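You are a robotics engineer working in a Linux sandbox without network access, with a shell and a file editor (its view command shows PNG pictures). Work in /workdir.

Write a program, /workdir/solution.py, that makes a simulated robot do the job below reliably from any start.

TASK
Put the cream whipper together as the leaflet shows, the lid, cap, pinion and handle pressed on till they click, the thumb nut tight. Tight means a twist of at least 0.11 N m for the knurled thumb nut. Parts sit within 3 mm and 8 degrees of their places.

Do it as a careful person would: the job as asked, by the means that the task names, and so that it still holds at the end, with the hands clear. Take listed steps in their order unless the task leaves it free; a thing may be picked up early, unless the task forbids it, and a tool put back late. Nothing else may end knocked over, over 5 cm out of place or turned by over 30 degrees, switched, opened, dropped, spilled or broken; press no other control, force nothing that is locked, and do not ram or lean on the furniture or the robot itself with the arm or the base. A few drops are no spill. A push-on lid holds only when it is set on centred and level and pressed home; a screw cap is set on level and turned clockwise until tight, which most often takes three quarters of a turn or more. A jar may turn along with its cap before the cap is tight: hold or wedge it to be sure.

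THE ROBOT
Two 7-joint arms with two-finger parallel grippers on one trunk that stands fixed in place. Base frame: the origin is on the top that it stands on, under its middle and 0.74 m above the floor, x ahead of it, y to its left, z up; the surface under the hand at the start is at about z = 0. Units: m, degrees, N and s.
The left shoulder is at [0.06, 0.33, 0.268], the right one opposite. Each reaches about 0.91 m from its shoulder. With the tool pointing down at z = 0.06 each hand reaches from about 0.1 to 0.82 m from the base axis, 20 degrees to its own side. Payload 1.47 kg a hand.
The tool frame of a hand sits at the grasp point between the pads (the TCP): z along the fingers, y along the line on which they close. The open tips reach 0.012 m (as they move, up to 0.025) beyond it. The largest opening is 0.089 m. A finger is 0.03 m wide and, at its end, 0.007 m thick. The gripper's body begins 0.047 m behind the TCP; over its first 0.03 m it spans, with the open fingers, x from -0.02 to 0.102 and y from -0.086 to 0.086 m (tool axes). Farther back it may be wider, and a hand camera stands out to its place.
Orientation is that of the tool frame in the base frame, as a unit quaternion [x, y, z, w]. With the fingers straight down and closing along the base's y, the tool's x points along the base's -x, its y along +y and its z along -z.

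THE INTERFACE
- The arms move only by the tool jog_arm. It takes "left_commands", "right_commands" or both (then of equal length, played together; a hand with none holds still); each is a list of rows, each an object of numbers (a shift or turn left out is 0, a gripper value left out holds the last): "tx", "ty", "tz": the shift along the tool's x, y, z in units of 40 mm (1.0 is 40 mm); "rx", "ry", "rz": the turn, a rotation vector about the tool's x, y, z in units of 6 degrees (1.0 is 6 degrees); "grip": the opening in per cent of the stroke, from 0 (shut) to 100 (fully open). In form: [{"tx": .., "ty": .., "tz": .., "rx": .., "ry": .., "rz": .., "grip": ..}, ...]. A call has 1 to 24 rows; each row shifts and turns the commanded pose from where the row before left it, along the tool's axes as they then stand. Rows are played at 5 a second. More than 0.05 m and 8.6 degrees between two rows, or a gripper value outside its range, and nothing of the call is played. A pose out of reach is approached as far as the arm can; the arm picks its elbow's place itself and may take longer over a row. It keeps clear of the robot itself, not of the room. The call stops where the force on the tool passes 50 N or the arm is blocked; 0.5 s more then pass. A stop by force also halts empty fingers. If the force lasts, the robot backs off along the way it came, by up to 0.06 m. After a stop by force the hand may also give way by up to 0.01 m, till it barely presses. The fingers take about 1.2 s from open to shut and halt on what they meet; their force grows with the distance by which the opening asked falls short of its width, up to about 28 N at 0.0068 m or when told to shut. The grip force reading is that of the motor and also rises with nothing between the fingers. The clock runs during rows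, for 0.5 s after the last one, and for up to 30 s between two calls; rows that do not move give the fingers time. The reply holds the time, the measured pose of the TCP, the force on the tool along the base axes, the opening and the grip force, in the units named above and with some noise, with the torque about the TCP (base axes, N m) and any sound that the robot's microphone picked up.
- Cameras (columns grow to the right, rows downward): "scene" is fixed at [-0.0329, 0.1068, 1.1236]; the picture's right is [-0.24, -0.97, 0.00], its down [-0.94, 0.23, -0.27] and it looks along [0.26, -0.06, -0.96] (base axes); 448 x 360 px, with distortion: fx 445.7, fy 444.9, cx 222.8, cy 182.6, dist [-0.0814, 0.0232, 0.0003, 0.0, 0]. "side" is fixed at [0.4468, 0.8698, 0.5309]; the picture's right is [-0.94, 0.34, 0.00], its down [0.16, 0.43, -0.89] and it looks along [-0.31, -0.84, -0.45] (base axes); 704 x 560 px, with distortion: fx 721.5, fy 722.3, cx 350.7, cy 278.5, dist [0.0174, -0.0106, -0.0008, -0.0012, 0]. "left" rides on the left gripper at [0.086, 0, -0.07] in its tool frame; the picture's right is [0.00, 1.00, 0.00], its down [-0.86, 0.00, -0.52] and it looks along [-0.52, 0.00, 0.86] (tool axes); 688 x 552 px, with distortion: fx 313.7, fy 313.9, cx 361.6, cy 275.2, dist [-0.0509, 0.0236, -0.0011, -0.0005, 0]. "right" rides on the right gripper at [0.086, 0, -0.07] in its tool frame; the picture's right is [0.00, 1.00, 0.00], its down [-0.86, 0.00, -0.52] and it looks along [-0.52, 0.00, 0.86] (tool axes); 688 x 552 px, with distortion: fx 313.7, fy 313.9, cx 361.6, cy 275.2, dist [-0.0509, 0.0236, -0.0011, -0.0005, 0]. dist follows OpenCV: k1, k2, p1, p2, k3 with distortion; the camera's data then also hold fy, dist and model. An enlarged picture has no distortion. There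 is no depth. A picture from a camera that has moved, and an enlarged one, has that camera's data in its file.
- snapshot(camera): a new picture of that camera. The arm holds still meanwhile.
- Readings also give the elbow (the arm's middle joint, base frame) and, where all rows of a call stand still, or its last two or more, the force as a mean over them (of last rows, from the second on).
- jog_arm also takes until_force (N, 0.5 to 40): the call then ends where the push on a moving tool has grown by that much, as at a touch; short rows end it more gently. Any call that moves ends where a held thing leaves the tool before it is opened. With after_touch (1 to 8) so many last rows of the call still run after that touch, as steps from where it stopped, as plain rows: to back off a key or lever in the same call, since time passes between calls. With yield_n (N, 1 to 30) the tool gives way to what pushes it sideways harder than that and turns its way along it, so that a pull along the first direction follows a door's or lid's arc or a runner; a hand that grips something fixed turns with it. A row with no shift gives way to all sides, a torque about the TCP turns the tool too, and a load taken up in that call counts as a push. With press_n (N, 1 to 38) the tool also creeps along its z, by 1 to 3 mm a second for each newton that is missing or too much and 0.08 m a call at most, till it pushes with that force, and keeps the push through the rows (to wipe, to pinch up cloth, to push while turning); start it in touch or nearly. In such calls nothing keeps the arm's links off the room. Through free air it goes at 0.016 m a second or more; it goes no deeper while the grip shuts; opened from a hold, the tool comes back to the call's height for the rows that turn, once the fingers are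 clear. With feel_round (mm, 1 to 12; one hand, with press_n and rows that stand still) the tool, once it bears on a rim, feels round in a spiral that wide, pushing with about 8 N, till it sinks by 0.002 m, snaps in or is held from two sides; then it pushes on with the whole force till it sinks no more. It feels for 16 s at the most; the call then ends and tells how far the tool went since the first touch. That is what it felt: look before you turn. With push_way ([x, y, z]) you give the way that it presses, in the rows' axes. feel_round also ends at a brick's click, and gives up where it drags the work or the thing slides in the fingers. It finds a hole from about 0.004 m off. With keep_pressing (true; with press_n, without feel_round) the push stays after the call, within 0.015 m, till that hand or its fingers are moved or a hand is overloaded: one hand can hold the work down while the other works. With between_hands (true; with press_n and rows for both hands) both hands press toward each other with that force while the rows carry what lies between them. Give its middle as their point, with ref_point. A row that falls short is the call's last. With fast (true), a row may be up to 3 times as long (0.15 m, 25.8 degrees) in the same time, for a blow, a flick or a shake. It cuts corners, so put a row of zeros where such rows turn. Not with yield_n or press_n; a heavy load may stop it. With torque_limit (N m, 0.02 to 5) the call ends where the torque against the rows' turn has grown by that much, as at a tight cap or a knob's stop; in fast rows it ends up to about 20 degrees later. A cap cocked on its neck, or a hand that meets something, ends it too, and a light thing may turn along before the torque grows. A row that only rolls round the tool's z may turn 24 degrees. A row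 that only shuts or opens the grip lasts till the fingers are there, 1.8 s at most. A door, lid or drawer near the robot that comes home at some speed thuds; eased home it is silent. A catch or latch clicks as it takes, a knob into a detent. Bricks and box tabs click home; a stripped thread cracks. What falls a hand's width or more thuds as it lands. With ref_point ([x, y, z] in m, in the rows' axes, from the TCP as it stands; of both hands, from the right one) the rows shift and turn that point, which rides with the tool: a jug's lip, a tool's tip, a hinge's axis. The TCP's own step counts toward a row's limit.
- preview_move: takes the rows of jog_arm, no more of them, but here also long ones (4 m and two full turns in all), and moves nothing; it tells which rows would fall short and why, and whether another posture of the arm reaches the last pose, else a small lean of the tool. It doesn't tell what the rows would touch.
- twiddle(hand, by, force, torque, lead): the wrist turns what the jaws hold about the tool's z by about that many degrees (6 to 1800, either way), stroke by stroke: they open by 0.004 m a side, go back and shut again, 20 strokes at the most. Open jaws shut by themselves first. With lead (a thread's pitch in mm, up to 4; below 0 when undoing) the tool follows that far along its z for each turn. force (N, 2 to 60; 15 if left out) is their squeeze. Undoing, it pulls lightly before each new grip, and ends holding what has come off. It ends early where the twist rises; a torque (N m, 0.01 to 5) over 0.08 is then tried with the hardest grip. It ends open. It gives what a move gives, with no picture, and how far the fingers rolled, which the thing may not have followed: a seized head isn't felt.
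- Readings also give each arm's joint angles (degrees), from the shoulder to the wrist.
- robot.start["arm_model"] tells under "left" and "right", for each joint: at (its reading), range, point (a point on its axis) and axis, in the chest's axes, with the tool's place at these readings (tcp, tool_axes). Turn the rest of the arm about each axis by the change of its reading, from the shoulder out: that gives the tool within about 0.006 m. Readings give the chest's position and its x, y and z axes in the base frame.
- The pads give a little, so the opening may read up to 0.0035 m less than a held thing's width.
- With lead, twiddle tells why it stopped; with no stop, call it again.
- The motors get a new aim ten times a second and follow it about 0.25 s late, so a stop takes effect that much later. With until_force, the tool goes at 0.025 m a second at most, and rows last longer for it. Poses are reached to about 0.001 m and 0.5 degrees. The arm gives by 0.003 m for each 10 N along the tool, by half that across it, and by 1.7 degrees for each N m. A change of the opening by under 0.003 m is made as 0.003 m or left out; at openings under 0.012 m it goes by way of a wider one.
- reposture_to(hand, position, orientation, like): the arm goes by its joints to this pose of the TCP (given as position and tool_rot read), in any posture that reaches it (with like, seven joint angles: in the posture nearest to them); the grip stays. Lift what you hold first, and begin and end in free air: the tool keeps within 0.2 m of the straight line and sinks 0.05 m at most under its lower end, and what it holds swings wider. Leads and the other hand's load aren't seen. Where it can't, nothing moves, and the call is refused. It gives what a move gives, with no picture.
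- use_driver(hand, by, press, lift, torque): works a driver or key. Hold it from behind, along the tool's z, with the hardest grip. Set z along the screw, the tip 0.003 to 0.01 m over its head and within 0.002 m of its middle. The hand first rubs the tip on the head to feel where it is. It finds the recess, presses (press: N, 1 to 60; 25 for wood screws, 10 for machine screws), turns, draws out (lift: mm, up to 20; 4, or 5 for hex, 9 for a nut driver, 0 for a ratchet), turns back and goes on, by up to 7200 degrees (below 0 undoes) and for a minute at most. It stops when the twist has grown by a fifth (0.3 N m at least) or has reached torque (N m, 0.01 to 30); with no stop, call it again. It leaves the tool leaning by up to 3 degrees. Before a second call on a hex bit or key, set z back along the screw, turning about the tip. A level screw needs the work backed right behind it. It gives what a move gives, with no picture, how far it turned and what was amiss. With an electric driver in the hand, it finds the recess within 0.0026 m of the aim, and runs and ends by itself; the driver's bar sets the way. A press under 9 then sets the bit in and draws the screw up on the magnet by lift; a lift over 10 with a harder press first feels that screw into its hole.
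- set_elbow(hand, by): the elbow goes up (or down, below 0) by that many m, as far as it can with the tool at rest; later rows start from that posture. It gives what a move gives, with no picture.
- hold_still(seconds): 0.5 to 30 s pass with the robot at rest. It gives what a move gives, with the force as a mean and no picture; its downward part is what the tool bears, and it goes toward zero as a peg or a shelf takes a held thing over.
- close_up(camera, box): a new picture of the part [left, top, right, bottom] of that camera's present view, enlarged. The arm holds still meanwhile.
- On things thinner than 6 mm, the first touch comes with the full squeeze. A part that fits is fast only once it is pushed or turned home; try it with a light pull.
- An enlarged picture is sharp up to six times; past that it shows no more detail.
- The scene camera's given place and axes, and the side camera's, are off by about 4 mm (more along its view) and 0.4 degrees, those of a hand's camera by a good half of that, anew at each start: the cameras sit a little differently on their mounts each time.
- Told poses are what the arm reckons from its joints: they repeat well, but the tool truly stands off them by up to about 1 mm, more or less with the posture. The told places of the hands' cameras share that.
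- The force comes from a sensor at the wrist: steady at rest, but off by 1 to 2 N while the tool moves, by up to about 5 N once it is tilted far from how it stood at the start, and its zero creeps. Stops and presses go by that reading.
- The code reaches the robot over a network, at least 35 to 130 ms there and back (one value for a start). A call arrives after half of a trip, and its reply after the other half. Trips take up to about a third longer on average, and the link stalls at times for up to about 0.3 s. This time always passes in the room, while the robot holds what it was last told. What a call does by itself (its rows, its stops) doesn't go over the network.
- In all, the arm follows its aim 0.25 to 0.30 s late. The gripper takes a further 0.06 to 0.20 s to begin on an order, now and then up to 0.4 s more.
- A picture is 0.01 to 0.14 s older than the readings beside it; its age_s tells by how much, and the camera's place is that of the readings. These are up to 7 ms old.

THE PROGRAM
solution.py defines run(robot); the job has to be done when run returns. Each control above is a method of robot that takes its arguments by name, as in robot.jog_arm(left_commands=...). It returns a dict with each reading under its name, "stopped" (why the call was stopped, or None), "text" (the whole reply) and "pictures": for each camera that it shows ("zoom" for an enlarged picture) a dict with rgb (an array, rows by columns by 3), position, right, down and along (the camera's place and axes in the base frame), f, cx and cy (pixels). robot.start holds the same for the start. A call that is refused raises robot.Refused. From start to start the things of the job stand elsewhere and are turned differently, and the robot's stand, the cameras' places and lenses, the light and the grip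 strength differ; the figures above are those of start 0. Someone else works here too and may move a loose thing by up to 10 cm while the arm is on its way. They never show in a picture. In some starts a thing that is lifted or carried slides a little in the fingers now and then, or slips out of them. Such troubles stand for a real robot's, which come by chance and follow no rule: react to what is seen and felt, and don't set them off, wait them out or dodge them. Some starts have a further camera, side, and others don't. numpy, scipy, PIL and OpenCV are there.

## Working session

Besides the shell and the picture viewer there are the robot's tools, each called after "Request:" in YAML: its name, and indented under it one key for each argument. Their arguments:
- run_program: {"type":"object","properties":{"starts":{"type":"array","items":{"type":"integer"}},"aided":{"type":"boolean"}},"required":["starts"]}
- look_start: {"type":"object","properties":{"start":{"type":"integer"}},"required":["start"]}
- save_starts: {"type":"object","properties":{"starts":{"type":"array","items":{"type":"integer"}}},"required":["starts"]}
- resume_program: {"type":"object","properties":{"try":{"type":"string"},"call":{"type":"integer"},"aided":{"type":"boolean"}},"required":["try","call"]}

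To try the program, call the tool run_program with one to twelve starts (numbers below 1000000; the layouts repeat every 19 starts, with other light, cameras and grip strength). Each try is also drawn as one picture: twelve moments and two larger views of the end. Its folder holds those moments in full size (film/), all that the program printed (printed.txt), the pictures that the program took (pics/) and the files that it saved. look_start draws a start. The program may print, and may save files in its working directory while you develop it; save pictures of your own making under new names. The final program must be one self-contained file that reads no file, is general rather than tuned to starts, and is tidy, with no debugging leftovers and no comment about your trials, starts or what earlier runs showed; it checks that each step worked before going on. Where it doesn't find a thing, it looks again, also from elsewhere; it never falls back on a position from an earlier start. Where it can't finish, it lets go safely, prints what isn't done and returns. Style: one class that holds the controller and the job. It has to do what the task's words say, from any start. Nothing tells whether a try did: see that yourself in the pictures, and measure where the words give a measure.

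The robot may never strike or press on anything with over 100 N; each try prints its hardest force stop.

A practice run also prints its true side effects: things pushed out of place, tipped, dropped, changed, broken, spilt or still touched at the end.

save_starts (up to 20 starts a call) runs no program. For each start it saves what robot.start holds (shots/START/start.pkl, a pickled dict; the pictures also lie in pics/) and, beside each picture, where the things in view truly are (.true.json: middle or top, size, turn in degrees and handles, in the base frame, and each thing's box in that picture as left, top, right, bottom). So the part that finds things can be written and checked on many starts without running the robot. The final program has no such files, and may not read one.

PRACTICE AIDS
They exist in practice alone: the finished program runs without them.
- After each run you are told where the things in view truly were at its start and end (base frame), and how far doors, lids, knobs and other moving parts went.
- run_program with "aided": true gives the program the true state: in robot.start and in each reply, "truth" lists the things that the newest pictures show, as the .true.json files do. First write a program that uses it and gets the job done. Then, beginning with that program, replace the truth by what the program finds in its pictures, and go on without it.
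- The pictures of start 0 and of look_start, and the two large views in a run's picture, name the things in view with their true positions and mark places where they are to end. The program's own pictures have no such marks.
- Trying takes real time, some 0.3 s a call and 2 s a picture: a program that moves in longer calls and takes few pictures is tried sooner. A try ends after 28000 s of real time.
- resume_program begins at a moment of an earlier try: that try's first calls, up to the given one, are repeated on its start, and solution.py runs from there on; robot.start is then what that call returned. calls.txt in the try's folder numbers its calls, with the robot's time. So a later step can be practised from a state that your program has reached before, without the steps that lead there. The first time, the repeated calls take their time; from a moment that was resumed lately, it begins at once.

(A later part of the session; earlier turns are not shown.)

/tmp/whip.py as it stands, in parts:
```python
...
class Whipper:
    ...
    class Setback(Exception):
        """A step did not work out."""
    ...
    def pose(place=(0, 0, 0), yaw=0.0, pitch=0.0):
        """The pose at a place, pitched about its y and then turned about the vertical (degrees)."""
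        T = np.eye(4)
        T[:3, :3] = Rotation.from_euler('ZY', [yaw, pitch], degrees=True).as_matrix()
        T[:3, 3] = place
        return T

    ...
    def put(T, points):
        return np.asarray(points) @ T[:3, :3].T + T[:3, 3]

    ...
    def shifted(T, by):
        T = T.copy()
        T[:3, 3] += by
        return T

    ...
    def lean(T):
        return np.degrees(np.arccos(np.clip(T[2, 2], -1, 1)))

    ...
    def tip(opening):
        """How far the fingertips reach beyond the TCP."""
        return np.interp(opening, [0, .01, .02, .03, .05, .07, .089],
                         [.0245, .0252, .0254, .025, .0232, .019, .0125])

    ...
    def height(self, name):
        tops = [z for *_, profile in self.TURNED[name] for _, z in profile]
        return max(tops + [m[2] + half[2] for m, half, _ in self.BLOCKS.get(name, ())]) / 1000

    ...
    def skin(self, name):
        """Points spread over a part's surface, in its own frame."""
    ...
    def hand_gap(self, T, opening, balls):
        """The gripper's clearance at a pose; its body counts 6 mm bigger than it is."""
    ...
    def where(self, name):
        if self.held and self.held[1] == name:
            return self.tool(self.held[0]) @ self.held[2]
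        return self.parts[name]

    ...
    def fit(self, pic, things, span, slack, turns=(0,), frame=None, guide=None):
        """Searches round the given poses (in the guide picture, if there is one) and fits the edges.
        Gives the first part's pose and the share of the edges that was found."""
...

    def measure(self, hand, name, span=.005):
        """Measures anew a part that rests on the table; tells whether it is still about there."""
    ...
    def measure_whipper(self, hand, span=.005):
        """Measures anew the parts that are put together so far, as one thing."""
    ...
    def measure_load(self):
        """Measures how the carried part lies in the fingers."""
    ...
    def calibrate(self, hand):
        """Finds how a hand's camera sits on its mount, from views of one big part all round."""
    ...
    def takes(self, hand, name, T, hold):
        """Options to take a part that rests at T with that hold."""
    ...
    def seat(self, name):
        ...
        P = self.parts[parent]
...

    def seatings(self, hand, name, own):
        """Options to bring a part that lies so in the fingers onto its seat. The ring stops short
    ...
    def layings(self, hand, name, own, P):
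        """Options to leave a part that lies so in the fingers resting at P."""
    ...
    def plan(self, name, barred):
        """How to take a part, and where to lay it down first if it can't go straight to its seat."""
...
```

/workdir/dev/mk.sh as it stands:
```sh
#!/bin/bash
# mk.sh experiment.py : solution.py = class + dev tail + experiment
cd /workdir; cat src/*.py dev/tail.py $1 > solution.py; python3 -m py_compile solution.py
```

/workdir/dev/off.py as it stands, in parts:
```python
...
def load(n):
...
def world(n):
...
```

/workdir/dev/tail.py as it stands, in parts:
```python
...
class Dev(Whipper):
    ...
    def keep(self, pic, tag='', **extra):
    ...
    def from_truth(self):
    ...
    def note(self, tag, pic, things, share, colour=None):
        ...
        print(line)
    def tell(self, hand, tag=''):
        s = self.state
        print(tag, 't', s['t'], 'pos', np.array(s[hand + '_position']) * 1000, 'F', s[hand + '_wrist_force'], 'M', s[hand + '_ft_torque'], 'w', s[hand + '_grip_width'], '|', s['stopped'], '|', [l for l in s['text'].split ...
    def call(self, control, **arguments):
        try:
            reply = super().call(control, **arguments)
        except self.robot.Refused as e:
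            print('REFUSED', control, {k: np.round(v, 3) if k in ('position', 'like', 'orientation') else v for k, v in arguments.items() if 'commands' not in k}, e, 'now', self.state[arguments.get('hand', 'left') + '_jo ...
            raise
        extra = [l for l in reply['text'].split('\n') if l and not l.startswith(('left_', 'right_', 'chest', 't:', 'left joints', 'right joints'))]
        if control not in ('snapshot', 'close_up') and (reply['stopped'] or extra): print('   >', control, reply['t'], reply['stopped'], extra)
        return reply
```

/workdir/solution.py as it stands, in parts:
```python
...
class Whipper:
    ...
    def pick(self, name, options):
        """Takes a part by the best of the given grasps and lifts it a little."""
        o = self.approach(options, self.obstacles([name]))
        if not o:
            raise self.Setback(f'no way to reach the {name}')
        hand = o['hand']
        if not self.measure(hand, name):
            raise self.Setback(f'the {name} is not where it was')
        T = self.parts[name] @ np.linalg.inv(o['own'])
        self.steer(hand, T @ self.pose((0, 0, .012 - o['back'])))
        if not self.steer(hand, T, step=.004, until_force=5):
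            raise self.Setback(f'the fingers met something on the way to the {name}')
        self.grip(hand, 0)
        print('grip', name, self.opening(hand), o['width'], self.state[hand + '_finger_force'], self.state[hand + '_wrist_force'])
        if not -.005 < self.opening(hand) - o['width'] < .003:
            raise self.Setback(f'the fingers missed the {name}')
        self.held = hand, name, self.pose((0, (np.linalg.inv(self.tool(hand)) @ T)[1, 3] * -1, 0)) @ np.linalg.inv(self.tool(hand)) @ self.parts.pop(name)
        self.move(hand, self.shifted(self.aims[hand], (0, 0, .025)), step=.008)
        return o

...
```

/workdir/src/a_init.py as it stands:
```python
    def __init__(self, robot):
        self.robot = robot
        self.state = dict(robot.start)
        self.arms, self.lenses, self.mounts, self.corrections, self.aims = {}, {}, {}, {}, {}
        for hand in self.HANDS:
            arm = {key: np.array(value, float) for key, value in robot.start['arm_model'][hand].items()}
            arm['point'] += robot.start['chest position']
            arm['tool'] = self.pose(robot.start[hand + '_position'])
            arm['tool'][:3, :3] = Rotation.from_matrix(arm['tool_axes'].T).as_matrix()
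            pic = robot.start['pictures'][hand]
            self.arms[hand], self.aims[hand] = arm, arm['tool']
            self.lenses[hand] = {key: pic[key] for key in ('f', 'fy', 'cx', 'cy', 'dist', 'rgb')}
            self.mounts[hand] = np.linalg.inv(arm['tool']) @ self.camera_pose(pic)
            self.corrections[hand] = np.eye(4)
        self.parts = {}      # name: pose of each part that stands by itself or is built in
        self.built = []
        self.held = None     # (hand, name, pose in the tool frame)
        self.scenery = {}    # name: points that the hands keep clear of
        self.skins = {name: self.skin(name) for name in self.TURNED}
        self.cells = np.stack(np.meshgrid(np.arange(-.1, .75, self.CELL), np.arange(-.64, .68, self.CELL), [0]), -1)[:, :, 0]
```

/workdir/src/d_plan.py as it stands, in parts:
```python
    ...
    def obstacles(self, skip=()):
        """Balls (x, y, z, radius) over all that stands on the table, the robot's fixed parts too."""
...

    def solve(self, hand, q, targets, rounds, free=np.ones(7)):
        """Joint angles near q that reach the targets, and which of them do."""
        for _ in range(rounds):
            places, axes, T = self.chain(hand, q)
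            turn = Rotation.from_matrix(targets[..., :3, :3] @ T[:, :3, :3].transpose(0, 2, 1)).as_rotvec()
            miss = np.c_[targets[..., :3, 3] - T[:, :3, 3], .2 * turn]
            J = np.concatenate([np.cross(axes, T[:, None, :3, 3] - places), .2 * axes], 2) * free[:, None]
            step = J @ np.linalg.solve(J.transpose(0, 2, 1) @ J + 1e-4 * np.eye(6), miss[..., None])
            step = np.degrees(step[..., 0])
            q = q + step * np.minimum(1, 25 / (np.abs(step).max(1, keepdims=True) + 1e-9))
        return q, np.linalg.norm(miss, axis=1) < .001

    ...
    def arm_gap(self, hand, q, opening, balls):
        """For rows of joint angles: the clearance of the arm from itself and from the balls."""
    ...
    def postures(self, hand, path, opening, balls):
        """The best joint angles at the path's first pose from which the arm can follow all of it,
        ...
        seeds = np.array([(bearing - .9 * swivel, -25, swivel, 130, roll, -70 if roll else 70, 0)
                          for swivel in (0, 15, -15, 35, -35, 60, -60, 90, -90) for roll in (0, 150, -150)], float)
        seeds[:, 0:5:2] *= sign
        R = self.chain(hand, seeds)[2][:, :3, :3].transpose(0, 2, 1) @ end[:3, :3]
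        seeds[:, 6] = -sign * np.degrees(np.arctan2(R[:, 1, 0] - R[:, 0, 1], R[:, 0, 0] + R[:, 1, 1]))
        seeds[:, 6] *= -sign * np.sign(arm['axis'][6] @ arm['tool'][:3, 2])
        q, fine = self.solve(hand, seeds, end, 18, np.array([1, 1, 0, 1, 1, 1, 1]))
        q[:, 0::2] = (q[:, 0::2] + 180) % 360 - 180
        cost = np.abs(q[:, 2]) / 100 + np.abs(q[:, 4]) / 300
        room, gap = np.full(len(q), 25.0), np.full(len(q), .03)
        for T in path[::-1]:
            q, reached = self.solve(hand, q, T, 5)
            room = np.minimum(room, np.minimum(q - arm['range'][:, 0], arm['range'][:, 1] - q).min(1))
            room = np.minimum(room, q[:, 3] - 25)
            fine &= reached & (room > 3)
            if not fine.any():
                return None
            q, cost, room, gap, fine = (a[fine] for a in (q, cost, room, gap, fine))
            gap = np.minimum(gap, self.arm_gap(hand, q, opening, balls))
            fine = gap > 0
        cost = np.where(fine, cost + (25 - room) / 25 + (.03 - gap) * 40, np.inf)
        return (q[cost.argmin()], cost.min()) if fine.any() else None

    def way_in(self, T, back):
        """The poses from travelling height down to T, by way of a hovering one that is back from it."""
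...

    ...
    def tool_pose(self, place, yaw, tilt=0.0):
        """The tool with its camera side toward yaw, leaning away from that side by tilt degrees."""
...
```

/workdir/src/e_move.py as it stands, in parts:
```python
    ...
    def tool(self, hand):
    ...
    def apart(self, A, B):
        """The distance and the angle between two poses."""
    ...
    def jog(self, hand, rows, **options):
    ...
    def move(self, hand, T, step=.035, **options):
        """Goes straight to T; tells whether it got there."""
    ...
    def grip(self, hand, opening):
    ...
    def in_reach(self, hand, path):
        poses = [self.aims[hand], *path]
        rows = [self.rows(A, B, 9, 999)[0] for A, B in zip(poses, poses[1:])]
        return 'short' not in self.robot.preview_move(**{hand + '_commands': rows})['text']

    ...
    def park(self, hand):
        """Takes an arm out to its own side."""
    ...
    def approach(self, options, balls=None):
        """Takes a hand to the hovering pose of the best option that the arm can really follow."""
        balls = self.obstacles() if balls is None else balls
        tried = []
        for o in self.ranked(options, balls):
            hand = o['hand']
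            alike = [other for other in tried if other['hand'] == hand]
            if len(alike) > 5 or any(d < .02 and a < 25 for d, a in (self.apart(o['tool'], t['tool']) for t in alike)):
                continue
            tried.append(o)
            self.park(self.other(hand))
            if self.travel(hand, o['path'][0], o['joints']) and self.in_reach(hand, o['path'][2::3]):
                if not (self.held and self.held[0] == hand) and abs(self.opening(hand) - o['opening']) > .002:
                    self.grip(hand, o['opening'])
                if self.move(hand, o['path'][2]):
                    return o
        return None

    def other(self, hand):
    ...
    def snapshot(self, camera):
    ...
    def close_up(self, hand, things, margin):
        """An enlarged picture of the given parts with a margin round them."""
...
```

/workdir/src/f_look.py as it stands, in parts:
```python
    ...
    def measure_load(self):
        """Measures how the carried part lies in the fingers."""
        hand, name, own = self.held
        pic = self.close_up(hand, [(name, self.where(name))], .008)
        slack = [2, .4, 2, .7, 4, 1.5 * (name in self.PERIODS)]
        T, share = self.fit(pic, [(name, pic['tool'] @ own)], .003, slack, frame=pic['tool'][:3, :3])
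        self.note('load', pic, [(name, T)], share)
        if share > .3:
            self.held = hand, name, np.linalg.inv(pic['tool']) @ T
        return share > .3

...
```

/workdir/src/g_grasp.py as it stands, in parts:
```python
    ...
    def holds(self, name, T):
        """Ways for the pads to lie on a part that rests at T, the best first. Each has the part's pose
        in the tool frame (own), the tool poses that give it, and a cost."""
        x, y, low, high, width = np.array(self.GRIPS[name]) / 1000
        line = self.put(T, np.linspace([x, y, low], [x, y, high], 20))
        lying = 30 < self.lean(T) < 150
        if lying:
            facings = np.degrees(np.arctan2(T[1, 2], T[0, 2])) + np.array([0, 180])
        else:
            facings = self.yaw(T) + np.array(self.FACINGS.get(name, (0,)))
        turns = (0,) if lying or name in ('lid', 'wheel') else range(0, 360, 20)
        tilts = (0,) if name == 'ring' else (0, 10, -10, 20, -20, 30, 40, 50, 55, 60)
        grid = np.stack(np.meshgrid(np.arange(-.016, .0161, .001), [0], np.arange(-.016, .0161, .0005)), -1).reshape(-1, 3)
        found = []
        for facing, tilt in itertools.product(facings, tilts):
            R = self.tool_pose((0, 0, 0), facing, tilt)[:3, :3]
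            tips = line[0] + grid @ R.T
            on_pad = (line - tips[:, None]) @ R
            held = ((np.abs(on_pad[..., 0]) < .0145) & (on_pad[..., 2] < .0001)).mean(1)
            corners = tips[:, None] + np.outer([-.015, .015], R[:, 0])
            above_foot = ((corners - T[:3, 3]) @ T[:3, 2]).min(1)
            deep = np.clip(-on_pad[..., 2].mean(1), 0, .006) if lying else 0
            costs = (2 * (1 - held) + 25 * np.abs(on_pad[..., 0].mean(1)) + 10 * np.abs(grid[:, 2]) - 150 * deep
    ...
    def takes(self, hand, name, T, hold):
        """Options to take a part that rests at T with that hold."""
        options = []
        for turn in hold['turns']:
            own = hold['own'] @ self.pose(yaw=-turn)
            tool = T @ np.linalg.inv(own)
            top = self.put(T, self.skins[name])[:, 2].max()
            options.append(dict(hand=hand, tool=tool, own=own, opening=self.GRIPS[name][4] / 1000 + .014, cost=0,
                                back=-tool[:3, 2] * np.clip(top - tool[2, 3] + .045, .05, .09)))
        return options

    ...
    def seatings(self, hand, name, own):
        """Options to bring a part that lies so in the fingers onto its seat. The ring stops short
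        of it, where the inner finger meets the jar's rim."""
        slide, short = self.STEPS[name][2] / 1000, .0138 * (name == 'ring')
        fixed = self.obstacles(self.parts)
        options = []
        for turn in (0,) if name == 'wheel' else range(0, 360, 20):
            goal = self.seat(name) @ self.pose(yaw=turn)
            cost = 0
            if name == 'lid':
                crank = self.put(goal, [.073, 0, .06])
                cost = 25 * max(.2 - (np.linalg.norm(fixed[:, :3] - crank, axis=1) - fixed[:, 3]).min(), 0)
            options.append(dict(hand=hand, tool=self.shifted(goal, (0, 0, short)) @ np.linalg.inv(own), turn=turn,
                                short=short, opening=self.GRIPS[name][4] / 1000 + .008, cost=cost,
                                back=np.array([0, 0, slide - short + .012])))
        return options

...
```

```bash
cd /workdir && python3 - <<'E'
s=open('src/d_plan.py').read()
s=s.replace("""            J = np.concatenate([np.cross(axes, T[:, None, :3, 3] - places), .2 * axes], 2) * free[:, None]
            step = J @ np.linalg.solve(J.transpose(0, 2, 1) @ J + 1e-4 * np.eye(6), miss[..., None])
            step = np.degrees(step[..., 0])
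""","""            ease = np.clip(self.joint_room(hand, q) / 25, .15, 1) if free is None else np.tile(free, (len(q), 1))
            J = np.concatenate([np.cross(axes, T[:, None, :3, 3] - places), .2 * axes], 2) * ease[..., None]
            step = J @ np.linalg.solve(J.transpose(0, 2, 1) @ J + 3e-5 * np.eye(6), miss[..., None])
            step = np.degrees(step[..., 0]) * ease
""")
s=s.replace("""    def solve(self, hand, q, targets, rounds, free=np.ones(7)):
        \"\"\"Joint angles near q that reach the targets, and which of them do.\"\"\"""","""    def joint_room(self, hand, q):
        low, high = self.arms[hand]['range'].T
        return np.minimum(q - low, high - q)

    def solve(self, hand, q, targets, rounds, free=None):
        \"\"\"Joint angles near q that reach the targets, and which of them do. Unless the free joints
        are given, those near their limits are spared.\"\"\"""")
s=s.replace("""            room = np.minimum(room, np.minimum(q - arm['range'][:, 0], arm['range'][:, 1] - q).min(1))
            room = np.minimum(room, q[:, 3] - 25)
""","""            room = np.min([room, self.joint_room(hand, q).min(1), q[:, 3] - 25], 0)
""")
open('src/d_plan.py','w').write(s)
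E
cat > /tmp/d.py <<'E'
import sys; sys.path.insert(0,'/workdir/dev')
from off import *
w=world(0); w.parts={}; balls=w.obstacles()
for r in (.13,.16,.19,.22,.25):
    T=w.tool_pose((.06+r,.33,.028),0)
    for yaw in (0,90,180):
        T=w.tool_pose((.06+r,.33,.028),yaw)
        print(r,yaw,w.postures('left',w.way_in(T,np.array([0,0,.05])),.025,balls))
hand='left'
T=w.tool_pose((.06+.19,.33,.028),0)
q=w.postures('left',[T],.025,balls)[0][None]
for P in w.way_in(T,np.array([0,0,.05]))[::-1]:
    q,ok=w.solve(hand,q,P,5); print(q.round(),ok,w.arm_gap(hand,q,.025,balls))
E
python3 /tmp/d.py
```

```text
0.13 0 None
0.13 90 None
0.13 180 None
0.16 0 None
0.16 90 None
0.16 180 None
0.19 0 None
0.19 90 None
0.19 180 None
0.22 0 (array([ 22.28, -56.73, -18.21, 160.43, -15.66,  75.48,  16.08]), np.float64(1.5830280227534907))
0.22 90 (array([ 22.2 , -56.75, -18.2 , 160.44, -15.64,  75.49, 106.01]), np.float64(1.5861484442967009))
0.22 180 (array([  23.41,  -57.13,  -19.12,  160.41,  -16.48,   75.81, -163.09]), np.float64(1.5950653280398224))
0.25 0 (array([  0.03, -45.64,   0.  , 157.18,   0.01,  68.47,   0.04]), np.float64(0.6870921161386159))
0.25 90 (array([ -0.02, -45.66,   0.  , 157.19,   0.01,  68.48,  89.99]), np.float64(0.6876713165924707))
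0.25 180 (array([  25.7 ,  -49.25,  -21.82,  156.61,  -17.28,   71.35, -163.26]), np.float64(1.0879777273872437))
[[  80.   11.  -90.  157. -153.  -25.  145.]] [ True] [0.05]
[[  95.   11. -105.  157. -157.  -28.  150.]] [ True] [0.05]
[[ 106.   14. -116.  156. -156.  -32.  149.]] [ True] [0.05]
[[ 112.   18. -124.  156. -155.  -37.  146.]] [ True] [0.04]
[[ 120.   29. -136.  152. -155.  -53.  144.]] [ True] [0.02]
[[ 121.   35. -142.  145. -157.  -66.  144.]] [ True] [-0.01]
```

```bash
cd /workdir && cat > /tmp/d.py <<'E'
import sys; sys.path.insert(0,'/workdir/dev')
from off import *
w=world(0); w.parts={}; balls=w.obstacles()
hand='left'
for r in (.16,.19):
  T=w.tool_pose((.06+r,.33,.028),0)
  q0=w.postures('left',[T],.025,balls)[0][None]
  for free in ([1,1,0,1,1,1,1],[0,1,1,1,1,1,1],[1,1,1,1,0,1,1]):
    q=q0; print(r,free)
    for P in w.way_in(T,np.array([0,0,.05]))[::-1]:
        q,ok=w.solve(hand,q,P,8,np.array(free)); print('  ',P[2,3].round(2),q.round(),ok,w.arm_gap(hand,q,.025,balls))
E
python3 /tmp/d.py; grep -n "joint angles" -r runs/015_start8/calls.txt | head -3; head -c 1500 runs/015_start8/calls.txt
```

```text
0.16 [1, 1, 0, 1, 1, 1, 1]
   0.03 [[ -68.   -8.   60.  162. -162.  -23.  156.]] [ True] [0.02]
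   0.04 [[ -75.  -20.   60.  164. -145.  -31.  132.]] [ True] [0.02]
   0.06 [[ -80.  -31.   60.  166. -136.  -40.  120.]] [ True] [0.02]
   0.08 [[ -85.  -45.   60.  167. -129.  -53.  110.]] [ True] [0.02]
   0.14 [[-101.  -75.   60.  164. -122.  -83.   90.]] [False] [-0.02]
   0.21 [[-106.  -75.   60.  160. -121.  -85.   85.]] [False] [-0.02]
0.16 [0, 1, 1, 1, 1, 1, 1]
   0.03 [[ -68.   -8.   60.  162. -162.  -23.  156.]] [ True] [0.02]
   0.04 [[ -68.  -15.   56.  163. -153.  -28.  143.]] [ True] [0.02]
   0.06 [[ -68.  -21.   53.  164. -148.  -34.  136.]] [ True] [0.02]
   0.08 [[ -68.  -28.   51.  163. -146.  -41.  132.]] [ True] [0.02]
   0.14 [[ -68.  -42.   43.  159. -148.  -59.  129.]] [ True] [0.]
   0.21 [[ -68.  -47.   37.  151. -152.  -72.  130.]] [ True] [-0.02]
0.16 [1, 1, 1, 1, 0, 1, 1]
   0.03 [[ -68.   -8.   60.  162. -162.  -23.  156.]] [ True] [0.02]
   0.04 [[ -55.  -11.   47.  162. -162.  -27.  155.]] [ True] [0.03]
   0.06 [[ -48.  -14.   40.  162. -162.  -31.  155.]] [ True] [0.03]
   0.08 [[ -44.  -18.   35.  161. -162.  -36.  155.]] [ True] [0.03]
   0.14 [[ -42.  -30.   29.  156. -162.  -52.  152.]] [ True] [0.02]
   0.21 [[ -46.  -37.   27.  149. -162.  -66.  149.]] [ True] [-0.01]
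0.19 [1, 1, 0, 1, 1, 1, 1]
   0.03 [[  80.   11.  -90.  157. -153.  -25.  145.]] [ True] [0.05]
   0.04 [[  90.   -0.  -90.  154. -181.  -27.  181.]] [False] [0.05]
   0.06 [[  96.   -7.  -90.  151. -195.  -29.  199.]] [False] [0.05]
   0.08 [[  96.   -7.  -90.  148. -195.  -31.  199.]] [False] [0.05]
   0.14 [[  97.   -7.  -90.  140. -195.  -36.  199.]] [False] [0.05]
   0.21 [[  98.   -7.  -90.  131. -196.  -40.  199.]] [False] [0.04]
0.19 [0, 1, 1, 1, 1, 1, 1]
   0.03 [[  80.   11.  -90.  157. -153.  -25.  145.]] [ True] [0.05]
   0.04 [[  80.   -7.  -74.  156. -196.  -27.  201.]] [ True] [0.05]
   0.06 [[  80.  -18.  -67.  157. -211.  -34.  220.]] [ True] [0.05]
   0.08 [[  80.  -28.  -63.  158. -218.  -42.  230.]] [ True] [0.04]
   0.14 [[  80.  -44.  -54.  155. -219.  -62.  237.]] [ True] [-0.]
   0.21 [[  80.  -49.  -46.  147. -214.  -74.  236.]] [ True] [-0.03]
0.19 [1, 1, 1, 1, 0, 1, 1]
   0.03 [[  80.   11.  -90.  157. -153.  -25.  145.]] [ True] [0.05]
   0.04 [[  94.   13. -104.  157. -153.  -29.  145.]] [ True] [0.05]
   0.06 [[ 103.   16. -114.  157. -153.  -33.  144.]] [ True] [0.05]
   0.08 [[ 110.   19. -122.  156. -153.  -38.  144.]] [ True] [0.04]
   0.14 [[ 116.   31. -134.  152. -153.  -54.  141.]] [ True] [0.01]
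   0.21 [[ 113.   40. -138.  146. -153.  -69.  136.]] [ True] [-0.02]
1 3.6 s reposture_to
2 7.3 s reposture_to
3 9.5 s reposture_to
4 9.6 s preview_move
5 10.4 s jog_arm
6 10.6 s close_up
7 14.0 s reposture_to
8 14.1 s preview_move
9 14.9 s jog_arm
10 15.1 s close_up
11 20.9 s reposture_to
12 20.9 s preview_move
13 21.8 s jog_arm
14 21.9 s close_up
15 23.2 s reposture_to
16 23.3 s preview_move
17 24.5 s jog_arm
18 24.7 s close_up
19 26.2 s jog_arm
20 31.7 s reposture_to
21 31.9 s preview_move
22 33.1 s jog_arm
23 33.2 s close_up
24 34.7 s jog_arm
25 37.9 s reposture_to
26 38.0 s preview_move
27 39.2 s jog_arm
28 39.3 s close_up
29 40.8 s jog_arm
30 43.7 s reposture_to
31 46.5 s reposture_to
32 46.6 s preview_move
33 47.5 s jog_arm
34 47.6 s close_up
35 51.0 s reposture_to
36 51.1 s preview_move
37 52.0 s jog_arm
38 52.1 s close_up
39 57.9 s reposture_to
40 58.0 s preview_move
41 59.0 s jog_arm
42 59.1 s close_up
43 60.4 s reposture_to
44 60.5 s preview_move
45 61.7 s jog_arm
46 61.8 s close_up
47 63.4 s jog_arm
48 68.9 s reposture_to
49 69.0 s preview_move
50 70.2 s jog_arm
51 70.4 s close_up
52 71.9 s jog_arm
53 75.1 s reposture_to
54 75.2 s preview_move
55 76.4 s jog_arm
56 76.5 s close_up
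57 79.0 s jog_arm
58 81.7 s reposture_to
59 85.2 s reposture_to
60 85.3 s preview_move
61 86.9 s jog_arm
62 87.9 s jog_arm
63 88.0 s close_up
64 89.2 s jog_arm
65 92.8 s jog_arm
66 94.0 s jog_arm
67 95.5 s jog_arm
68 95.6 s close_up
69 97.8 s jog_arm
70 99.5 s reposture_to
71 99.7 s preview_move
72 101.3 s jog_arm
73 101.5 s close_up
74 101.8 s close_up
75
```

```bash
cd /workdir && python3 - <<'E'
s=open('src/g_grasp.py').read()
s=s.replace("""        tilts = (0,) if name == 'ring' else (0, 10, -10, 20, -20, 30, 40, 50, 55, 60)
""","")
s=s.replace("itertools.product(facings, tilts)","itertools.product(facings, (0, 10, -10, 20, -20, 30, 40, 50, 55, 60))")
s=s.replace("""        options = []
        for turn in (0,) if name == 'wheel' else range(0, 360, 20):""","""        if name in ('ring', 'nut') and self.lean(own) < 173:
            return []
        options = []
        for turn in (0,) if name == 'wheel' else range(0, 360, 20):""")
open('src/g_grasp.py','w').write(s)
s=open('src/d_plan.py').read()
s=s.replace("np.abs(q[:, 4]) / 300","np.abs(q[:, 4]) / 150")
open('src/d_plan.py','w').write(s)
E
export OMP_NUM_THREADS=1 OPENBLAS_NUM_THREADS=1; timeout 570 python3 dev/t_plan.py "range(19)" | sed 's/ [0-9]s//g; s/ s13.8//; s/ | / |/g'
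```

```text
layout 1 |das l20/20 |rin l0/0 |lid l0/0 |cap l0/0 |pin r10/80 |spa r0/0 |whe l40/40 |nut l0/0 |han r0/86
layout 0 |das l10/10 |rin l10>(0.30,0.34,L0) r0/0 |lid r0/0 |cap l0/0 |pin l10>(0.31,-0.20,L90) l10/80 |spa r20/20 |whe l0/0 |nut r0/0 |han l55>(0.25,-0.10,L86) l0/86
layout 2 |das l10/10 |rin l0/0 |lid l0/0 |cap l10/10 |pin l20/70 |spa l0/0 |whe l20/20 |nut l0/0 |han l20/106
layout 3 |das r0/0 |rin l0/0 |lid l0/0 |cap r0/0 |pin l10/80 |spa r0/0 |whe r0/0 |nut r0/0 |han l20/106
layout 4 |das l0/0 |rin l0/0 |lid l0/0 |cap l10/10 |pin r0>(0.37,-0.10,L90) l10/80 |spa r0/0 |whe l0/0 |nut l0/0 |han l0/86
layout 5 |das r0/0 |rin l0/0 |lid r0/0 |cap r0/0 |pin l10/80 |spa l0/0 |whe r20/20 |nut r0/0 |han l0/86
layout 7 |das r0/0 |rin l0/0 |lid r0/0 |cap r0/0 |pin r10/80 |spa r0/0 |whe r0/0 |nut l0/0 |han l0/86
layout 6 |das l0/0 |rin l0/0 |lid l0/0 |cap l20/20 |pin l20>(0.38,0.32,L0) r20/20 |spa r0/0 |whe r10/10 |nut l0/0 |han r0/86
layout 8 |das l0/0 |rin l0/0 |lid l0/0 |cap r0/0 |pin l55>(0.44,-0.14,L0) l20/20 |spa r0/0 |whe r0/0 |nut l0/0 |han r0/86
layout 9 |das l20/20 |rin r0/0 |lid l0/0 |cap r0/0 |pin r10>(0.21,0.14,L90) r10/80 |spa r0/0 |whe r10/10 |nut r0/0 |han r10/76
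layout 10 |das r0/0 |rin l0/0 |lid r0/0 |cap l0/0 |pin r10/80 |spa l10/10 |whe r20/20 |nut r0/0 |han r0/86
layout 11 |das r0/0 |rin r0/0 |lid l0/0 |cap l0/0 |pin r10/80 |spa r0/0 |whe r0/0 |nut l0/0 |han l0/86
layout 12 |das r0/0 |rin l0/0 |lid r0/0 |cap l0/0 |pin l10/80 |spa l0/0 |whe r10/10 |nut r0/0 |han l0/86
layout 13 |das l0/0 |rin l0/0 |lid r0/0 |cap l0/0 |pin r10/80 |spa l0/0 |whe r0/0 |nut r0/0 |han r0/86
layout 14 |das l0/0 |rin r0/0 |lid l0/0 |cap r0/0 |pin r10/80 |spa l0/0 |whe r0/0 |nut r0/0 |han r0/86
layout 15 |das r0/0 |rin l0/0 |lid l0/0 |cap l0/0 |pin r10/80 |spa r0/0 |whe r20/20 |nut r0/0 |han r0/86
layout 16 |das r0/0 |rin l0/0 |lid r0/0 |cap r0/0 |pin l10>(0.41,0.18,L90) r10/80 |spa r0/0 |whe r10/10 |nut r0/0 |han r0/86
layout 17 |das r0/0 |rin l0/0 |lid r0/0 |cap r10/10 |pin l10/80 |spa r0/0 |whe r0/0 |nut l40>(0.26,-0.12,L0) l0/0 |han l30/56
layout 18 |das r0/0 |rin l0/0 |lid r0/0 |cap l0/0 |pin l20/70 |spa l0/0 |whe r20/20 |nut l0/0 |han l0/86
```

```bash
cd /workdir && cat > src/h_handle.py <<'E'

    # ------------------------------------------------------------------ handling the parts

    def width(self, name):
        return self.GRIPS[name][4] / 1000

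    def pick(self, name, way):
        """Takes a part off the table and lifts it a little."""
        hand, balls = way['hand'], self.obstacles([name])
        o = self.approach(self.takes(hand, name, self.parts[name], way['hold']), balls)
        if not o:
            self.barred.append((hand, way['hold']['own']))
            raise self.Setback(f'the {hand} hand does not get to the {name}')
        if not self.measure(hand, name, .008):
            raise self.Setback(f'the {name} is not where it was', name)
        T = self.parts[name] @ np.linalg.inv(o['own'])
        if self.hand_gap(T, o['opening'], balls) < 0:
            raise self.Setback(f'the {name} needs another grasp')
        self.move(hand, self.shifted(T, o['back'] * .7))
        if not self.move(hand, T, step=.004, until_force=6) and self.apart(self.tool(hand), T)[0] > .002:
            self.tell(hand, 'met')  # DEV
            self.barred.append((hand, way['hold']['own']))
            raise self.Setback(f'the fingers met something on their way to the {name}', name)
        off = np.linalg.inv(self.tool(hand)) @ T
        self.grip(hand, 0)
        self.tell(hand, f'gripped {name} off {off[:3, 3] * 1000} tilt {180 - self.lean(T):.0f}')  # DEV
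        if not -.004 < self.opening(hand) - self.width(name) < .002:
            raise self.Setback(f'the fingers missed the {name}', name)
        del self.parts[name]
        self.held = hand, name, self.shifted(o['own'], off[:3, 3] * [1, 0, 1])
        self.move(hand, self.shifted(self.aims[hand], (0, 0, .006)), step=.004)
        self.move(hand, self.shifted(T, o['back'] * .6 + [0, 0, .01]), step=.01)
        self.check_load()

    def check_load(self):
        """Makes sure that the carried part is still in the fingers, and finds how it lies there."""
        hand, name, _ = self.held
        if self.opening(hand) < self.width(name) - .005:
            self.held = None
            raise self.Setback(f'the {name} has slipped out', name)
        if not self.measure_load():
            raise self.Setback(f'the {name} lies badly in the fingers')

    def let_go(self):
        hand, name, _ = self.held
        self.parts[name], self.held = self.where(name), None
        self.grip(hand, self.width(name) + .009)
        self.move(hand, self.shifted(self.aims[hand], (0, 0, .02)), step=.006)
        self.move(hand, self.shifted(self.aims[hand], (0, 0, .035)))

    def lower(self, hand, T, force):
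        """Comes down to a little under T, or till it bears; gives the height above T."""
        self.move(hand, self.shifted(T, (0, 0, -.002)), step=.0025, until_force=force)
        self.aims[hand] = self.tool(hand) if self.state['stopped'] else self.aims[hand]
        return self.tool(hand)[2, 3] - T[2, 3]

    def lay_down(self, P):
        """Leaves the carried part resting at about P."""
        hand, name, _ = self.held
        o = self.approach(self.layings(hand, name, self.held[2], P))
        self.check_load()
        if not o:
            raise self.Setback(f'the {hand} hand does not get to a place for the {name}')
        T = self.shifted(o['goal'], (0, 0, o['short'])) @ np.linalg.inv(self.held[2])
        self.move(hand, self.shifted(T, (0, 0, .01)), step=.01)
        self.lower(hand, T, 3)
        self.tell(hand, f'laid {name} short {o["short"]} lean {self.lean(o["goal"]):.0f} tilt {180 - self.lean(T):.0f}')  # DEV
        self.let_go()
        self.parts[name] = self.pose(P[:3, 3] * 0, 0) @ P if self.lean(P) > 30 else self.pose(P[:3, 3], self.yaw(o['goal']))
        if not self.measure(hand, name, .012):
            raise self.Setback(f'the {name} has not stayed where it was put', name)

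    def line_up(self):
        """Brings the carried part just over its seat; gives the part's pose on the seat."""
        hand, name, _ = self.held
        for _ in range(3):
            o = self.approach(self.seatings(hand, name, self.held[2]))
            self.check_load()
            if not o:
                raise self.Setback(f'the {hand} hand does not get the {name} to its place')
            if not self.measure_whipper(hand):
                raise self.Setback('the jar is not where it was', 'jar')
            goal = self.seat(name) @ self.pose(yaw=o['turn'])
            T = self.shifted(goal, (0, 0, o['short'])) @ np.linalg.inv(self.held[2])
            way, angle = self.apart(T, o['tool'])
            if way < .006 and angle < 6:
                self.move(hand, self.shifted(T, o['back'] - [0, 0, .0085]), step=.004)
                self.miss(name, goal, 'lined up')  # DEV
                return goal
        raise self.Setback(f'the {name} does not stay put in the fingers')

    def push(self, hand, force, rows=5, **options):
        """Presses straight down with a force."""
        down = (-self.tool(hand)[2, :3]).tolist()
        reply = self.jog(hand, [{}] * rows, press_n=force, push_way=down, **options)
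        self.aims[hand] = self.tool(hand)
        return reply

    def slide_on(self):
        """Sets the carried part on its pin or neck, as far as it goes under a light push."""
        hand, name, _ = self.held
        goal = self.line_up()
        T = goal @ np.linalg.inv(self.held[2])
        slide = self.STEPS[name][2] / 1000
        left = self.lower(hand, T, 5)
        self.miss(name, goal, 'touch')  # DEV
        if name not in ('ring', 'nut') and left > .004:
            self.push(hand, 10, feel_round=2.5)
            self.miss(name, goal, 'felt')  # DEV
        return goal

    def press_home(self, name):
        """Presses a part down with the fingertips till it clicks."""
        opening = .016 if name == 'lid' else 0
        top = self.put(self.seat(name), [0, 0, .0135 if name == 'lid' else self.height(name)])
        options = [dict(hand=hand, tool=self.tool_pose(top + [0, 0, self.tip(opening) + .003], yaw), opening=opening,
                        back=np.array([0, 0, .03]), cost=0 if hand == self.active else 2)
                   for hand in self.HANDS for yaw in range(0, 360, 20)]
        self.parts[name] = self.seat(name) @ self.pose(yaw=self.yaw(self.parts[name]) - self.yaw(self.seat(name)))
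        o = self.approach(options)
        if not o:
            raise self.Setback(f'no hand gets over the {name}')
        hand, T = o['hand'], self.shifted(o['tool'], (0, 0, -.003))
        print('   rests at', self.lower(hand, T, 3) * 1000)  # DEV
        for force in (8, 16, 24, 31, 38):
            reply = self.push(hand, force, 7)
            self.tell(hand, f'pressed {force} left {(self.tool(hand)[2, 3] - T[2, 3]) * 1000:.1f}')  # DEV
            if 'click' in reply['text']:
                print({k: v for k, v in reply.items() if not k.startswith(('left', 'right', 'text', 'truth', 'pictures', 'chest'))})  # DEV
                break
        self.move(hand, self.shifted(self.aims[hand], (0, 0, .04)), step=.01)
        return hand
E
python3 - <<'E'
import re
s=open('/workdir/src/a_init.py').read()
s=s.replace("        self.scenery = {}","        self.active = None   # the hand that is not parked\n        self.barred = []     # (hand, hold) of the grasps that have failed on the present part\n        self.scenery = {}")
open('/workdir/src/a_init.py','w').write(s)
s=open('/workdir/src/e_move.py').read()
s=s.replace("            self.park(self.other(hand))\n","            self.park(self.other(hand))\n            self.active = hand\n")
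open('/workdir/src/e_move.py','w').write(s)
for f in ('f_find','f_look'):
    s=open(f'/workdir/src/{f}.py').read()
    s=re.sub(r'(?m)^( *(?:self\.note|print)\(.*\))$',r'\1  # DEV',s)
    open(f'/workdir/src/{f}.py','w').write(s)
s=open('/workdir/dev/tail.py').read()
a=s.index("    def tell(")
s=s[:a]+'''    def tell(self, hand, tag=''):
        s = self.state
        print(' ', tag, hand[0], 't', s['t'], 'F', s[hand + '_wrist_force'], 'M', s[hand + '_ft_torque'], 'w', s[hand + '_grip_width'])
    def miss(self, name, goal, tag):
        hand = self.held[0]
        self.tell(hand, f'{tag} {name} miss {(self.where(name)[:3, 3] - goal[:3, 3]) * 1000} aim-off {(self.tool(hand) - self.aims[hand])[:3, 3] * 1000} tilt {180 - self.lean(self.tool(hand)):.0f}')
    calls = 0
    def call(self, control, **arguments):
        self.calls += 1
        try:
            reply = super().call(control, **arguments)
        except self.robot.Refused as e:
            print('REFUSED', control, {k: np.round(v, 3) if k in ('position', 'like', 'orientation') else v for k, v in arguments.items() if 'commands' not in k}, e)
            raise
        extra = [l for l in reply['text'].split('\\n') if l and not l.startswith(('left_', 'right_', 'chest', 't:', 'left joints', 'right joints'))]
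        extra = [l.split('; the commanded pose now')[0].replace('the force on the tool changed by as much as was asked', 'touch') for l in extra]
        if control not in ('snapshot', 'close_up') and (reply['stopped'] or extra): print('   >', self.calls, control, reply['t'], extra)
        return reply
    def dump(self, tag):
        import pickle
        pickle.dump({k: v for k, v in self.__dict__.items() if k not in ('robot', 'state', 'cells', 'skins')}, open(f'state_{tag}.pkl', 'wb'))
        print('== dump', tag, 'call', len(open('/dev/null').read()) + self.calls)
import sys
sys.stdout = open('log.txt', 'w', buffering=1)
'''
open('/workdir/dev/tail.py','w').write(s)
E
cat > dev/e11.py <<'E'
def run(robot):
    w = Dev(robot); w.from_truth(); w.built = ['jar']
    w.park('left'); w.park('right')
    for h in w.HANDS: w.calibrate(h)
    for name in list(w.STEPS)[:4]:
        w.dump(name)
        while True:
            way, P = w.plan(name, w.barred)
            w.pick(name, way)
            if P is None: break
            w.lay_down(P)
        goal = w.slide_on(); hand = w.held[0]
        w.keep(w.snapshot(hand), 'down')
        w.let_go()
        pic = w.close_up(hand, [(name, goal)], .012)
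        P, share = w.fit(pic, [(name, goal)], .004, [1, 1, 5, 3, 3, 5 * (name in w.PERIODS)])
        w.note('seated', pic, [(name, P)], share); print('  seated off', (P - goal)[:3, 3] * 1000)
        w.parts[name] = goal
        if name in ('lid', 'cap', 'pinion', 'handle'): w.press_home(name)
        w.built.append(name)
    w.dump('end')
E
dev/mk.sh dev/e11.py
```

```text
(no output)
```

Request:
run_program:
  starts: [8]
  aided: true

```text
start 8: the program crashed; ended at 127 s after 95 calls; force stops 0; side effects: dairy seal is still touched; picture: runs/016_start8/film.png
truly, at the start (base frame, m): whipper jar middle [0.284, -0.006, 0.055], turned -44.0 degrees; wooden dasher middle [0.398, 0.198, 0.062], turned -161.0 degrees; rubber sealing ring middle [0.45, 0.383, 0.004], turned -99.0 degrees; black spacer middle [0.492, -0.295, 0.005], turned -62.0 degrees; crank wheel middle [0.367, -0.367, 0.012], turned 160.0 degrees; whipper lid middle [0.333, -0.195, 0.028], turned -14.0 degrees; strainer cap middle [0.485, -0.028, 0.009], turned 151.0 degrees; brass pinion middle [0.225, 0.259, 0.01], turned 97.0 degrees; knurled thumb nut middle [0.208, -0.186, 0.008], turned 2.0 degrees; crank handle middle [0.247, 0.155, 0.009], turned 133.0 degrees; whipper leaflet middle [0.66, 0.184, 0.133], turned -93.0 degrees
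truly, at the end (base frame, m): whipper jar middle [0.284, -0.006, 0.055], turned -44.0 degrees; wooden dasher middle [0.284, -0.006, 0.071], turned 76.0 degrees; rubber sealing ring middle [0.449, 0.383, 0.044], turned -99.0 degrees; black spacer middle [0.492, -0.295, 0.005], turned -62.0 degrees; crank wheel middle [0.367, -0.367, 0.012], turned 160.0 degrees; whipper lid middle [0.333, -0.195, 0.028], turned -14.0 degrees; strainer cap middle [0.485, -0.028, 0.009], turned 151.0 degrees; brass pinion middle [0.225, 0.259, 0.01], turned 97.0 degrees; knurled thumb nut middle [0.208, -0.186, 0.008], turned 2.0 degrees; crank handle middle [0.247, 0.155, 0.009], turned 133.0 degrees; whipper leaflet middle [0.66, 0.184, 0.133], turned -93.0 degrees; ribbed dairy paddle middle [0.682, 0.54, 0.005], turned -95.0 degrees; ribbed dairy paddle middle [0.682, 0.63, 0.005], turned -86.0 degrees
Traceback (most recent call last):
  File "solution.py", line 1308, in run
    goal = w.slide_on(); hand = w.held[0]
  File "solution.py", line 1210, in slide_on
    goal = self.line_up()
  File "solution.py", line 1188, in line_up
    raise self.Setback(f'the {hand} hand does not get the {name} to its place')
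<run_path>.Whipper.Setback: the left hand does not get the ring to its place
```

```bash
cd /workdir && d=$(ls -d runs/* | tail -1); grep -v calibrat $d/log.txt | cut -c1-300; tail -1 $d/calls.txt
```

```text
== dump dasher call 44
k013_measure_dasher share 0.89 at [398.48 197.48  -0.15] lean 0.0 yaw -161.4
  gripped dasher off [-0.06  0.3  -0.61] tilt 0 l t 93.4 F [-0.2, 0.4, 0.0] M [-0.04, -0.03, 0.0] w 0.0181
k014_load_dasher share 0.86 at [398.4  196.96  49.82] lean 0.3 yaw -161.4 own [  0.6   -0.87 100.21] change [ 0.66 -0.87  1.46] rot [-0.04  0.17 -0.1 ]
k015_load_dasher share 0.81 at [283.39  -5.97  36.39] lean 0.3 yaw 76.2 own [ 0.79 -0.96 99.8 ] change [ 0.2  -0.1  -0.41] rot [ 0.04 -0.14 -0.04]
k016_whipper_jar share 0.59 at [284.5   -6.04   0.45] lean 0.0 yaw -44.0
  lined up dasher miss [ 0.19  0.27 18.35] aim-off [-0.15 -0.22 -0.45] tilt 0 l t 104.4 F [-0.1, 0.3, -0.6] M [-0.06, -0.02, 0.0] w 0.0181
  touch dasher miss [ 0.76 -0.31 -0.54] aim-off [ 0.65 -0.12  1.45] tilt 0 l t 106.8 F [-0.1, 1.0, 2.6] M [-0.05, 0.04, 0.0] w 0.0181
k018_seated_dasher share 0.80 at [284.16  -6.41   8.47] lean 0.1 yaw 76.2
  seated off [-0.35 -0.37 -0.98]
== dump ring call 68
k019_measure_ring share 0.94 at [449.7  382.71   0.45] lean 0.0 yaw -99.0
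  gripped ring off [ 0.11  0.01 -0.23] tilt 0 l t 123.6 F [-0.1, 0.0, 0.0] M [-0.01, 0.0, 0.01] w 0.0099
k020_load_ring share 0.84 at [448.86 382.28  40.75] lean 0.0 yaw -99.0 own [  0.14 -52.5   27.64] change [ 0.03 -0.5  -0.34] rot [-0.05 -0.    0.  ]
k021_load_ring share 0.85 at [448.92 382.3   40.59] lean 0.1 yaw -99.0 own [  0.12 -52.56  27.71] change [-0.03 -0.05  0.07] rot [ 0.02 -0.04 -0.  ]
95 126.6 s close_up
```

```bash
cd /workdir && python3 - <<'E'
s=open('src/g_grasp.py').read()
s=s.replace("        slide, short = self.STEPS[name][2] / 1000, .0138 * (name == 'ring')\n","        slide = self.STEPS[name][2] / 1000\n        short = slide * (name == 'ring')\n")
open('src/g_grasp.py','w').write(s)
s=open('src/e_move.py').read()
s=s.replace("self.robot.preview_move(**{hand + '_commands': rows})","self.call('preview_move', **{hand + '_commands': rows})")
open('src/e_move.py','w').write(s)
s=open('src/f_look.py').read()
s=s.replace("slack = [2, .4, 2, .7, 4,","slack = [2, 1, 2, .7, 4,")
open('src/f_look.py','w').write(s)
s=open('dev/tail.py').read()
s=s.replace("if control not in ('snapshot', 'close_up') and (reply['stopped'] or extra)","if control == 'preview_move': extra = [l[:200] for l in extra if 'short' in l]\n        if control not in ('snapshot', 'close_up') and (reply.get('stopped') or extra)")
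s=s.replace("print('   >', self.calls, control, reply['t'], extra)","print('   >', self.calls, control, self.state['t'], extra)")
s=s.replace("len(open('/dev/null').read()) + self.calls","self.calls")
s=s.replace("import sys\n","""def resumed(robot, path):
    import pickle
    w = Dev.__new__(Dev); w.__dict__.update(pickle.load(open('/workdir/runs/' + path + '.pkl', 'rb')))
    w.robot, w.state = robot, dict(robot.start)
    w.skins = {name: w.skin(name) for name in w.TURNED}
    w.cells = np.stack(np.meshgrid(np.arange(-.1, .75, w.CELL), np.arange(-.64, .68, w.CELL), [0]), -1)[:, :, 0]
    return w
import sys
""")
open('dev/tail.py','w').write(s)
E
dev/mk.sh dev/e11.py
```

```text
(no output)
```

Request:
run_program:
  starts: [8]
  aided: true

```text
start 8: the program ran to its end; ended at 275 s after 184 calls; force stops 0; side effects: none; picture: runs/017_start8/film.png
truly, at the start (base frame, m): whipper jar middle [0.284, -0.006, 0.055], turned -44.0 degrees; wooden dasher middle [0.398, 0.198, 0.062], turned -161.0 degrees; rubber sealing ring middle [0.45, 0.383, 0.004], turned -99.0 degrees; black spacer middle [0.492, -0.295, 0.005], turned -62.0 degrees; crank wheel middle [0.367, -0.367, 0.012], turned 160.0 degrees; whipper lid middle [0.333, -0.195, 0.028], turned -14.0 degrees; strainer cap middle [0.485, -0.028, 0.009], turned 151.0 degrees; brass pinion middle [0.225, 0.259, 0.01], turned 97.0 degrees; knurled thumb nut middle [0.208, -0.186, 0.008], turned 2.0 degrees; crank handle middle [0.247, 0.155, 0.009], turned 133.0 degrees; whipper leaflet middle [0.66, 0.184, 0.133], turned -93.0 degrees
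truly, at the end (base frame, m): whipper jar middle [0.284, -0.006, 0.055], turned -45.0 degrees; wooden dasher middle [0.284, -0.006, 0.071], turned 116.0 degrees; rubber sealing ring middle [0.283, -0.007, 0.098], turned -45.0 degrees; black spacer middle [0.492, -0.295, 0.005], turned -62.0 degrees; crank wheel middle [0.367, -0.367, 0.012], turned 160.0 degrees; whipper lid middle [0.284, -0.006, 0.13], turned -45.0 degrees; strainer cap middle [0.25, -0.023, 0.125], turned 56.0 degrees; brass pinion middle [0.225, 0.259, 0.01], turned 97.0 degrees; knurled thumb nut middle [0.208, -0.186, 0.008], turned 2.0 degrees; crank handle middle [0.247, 0.155, 0.009], turned 133.0 degrees
```

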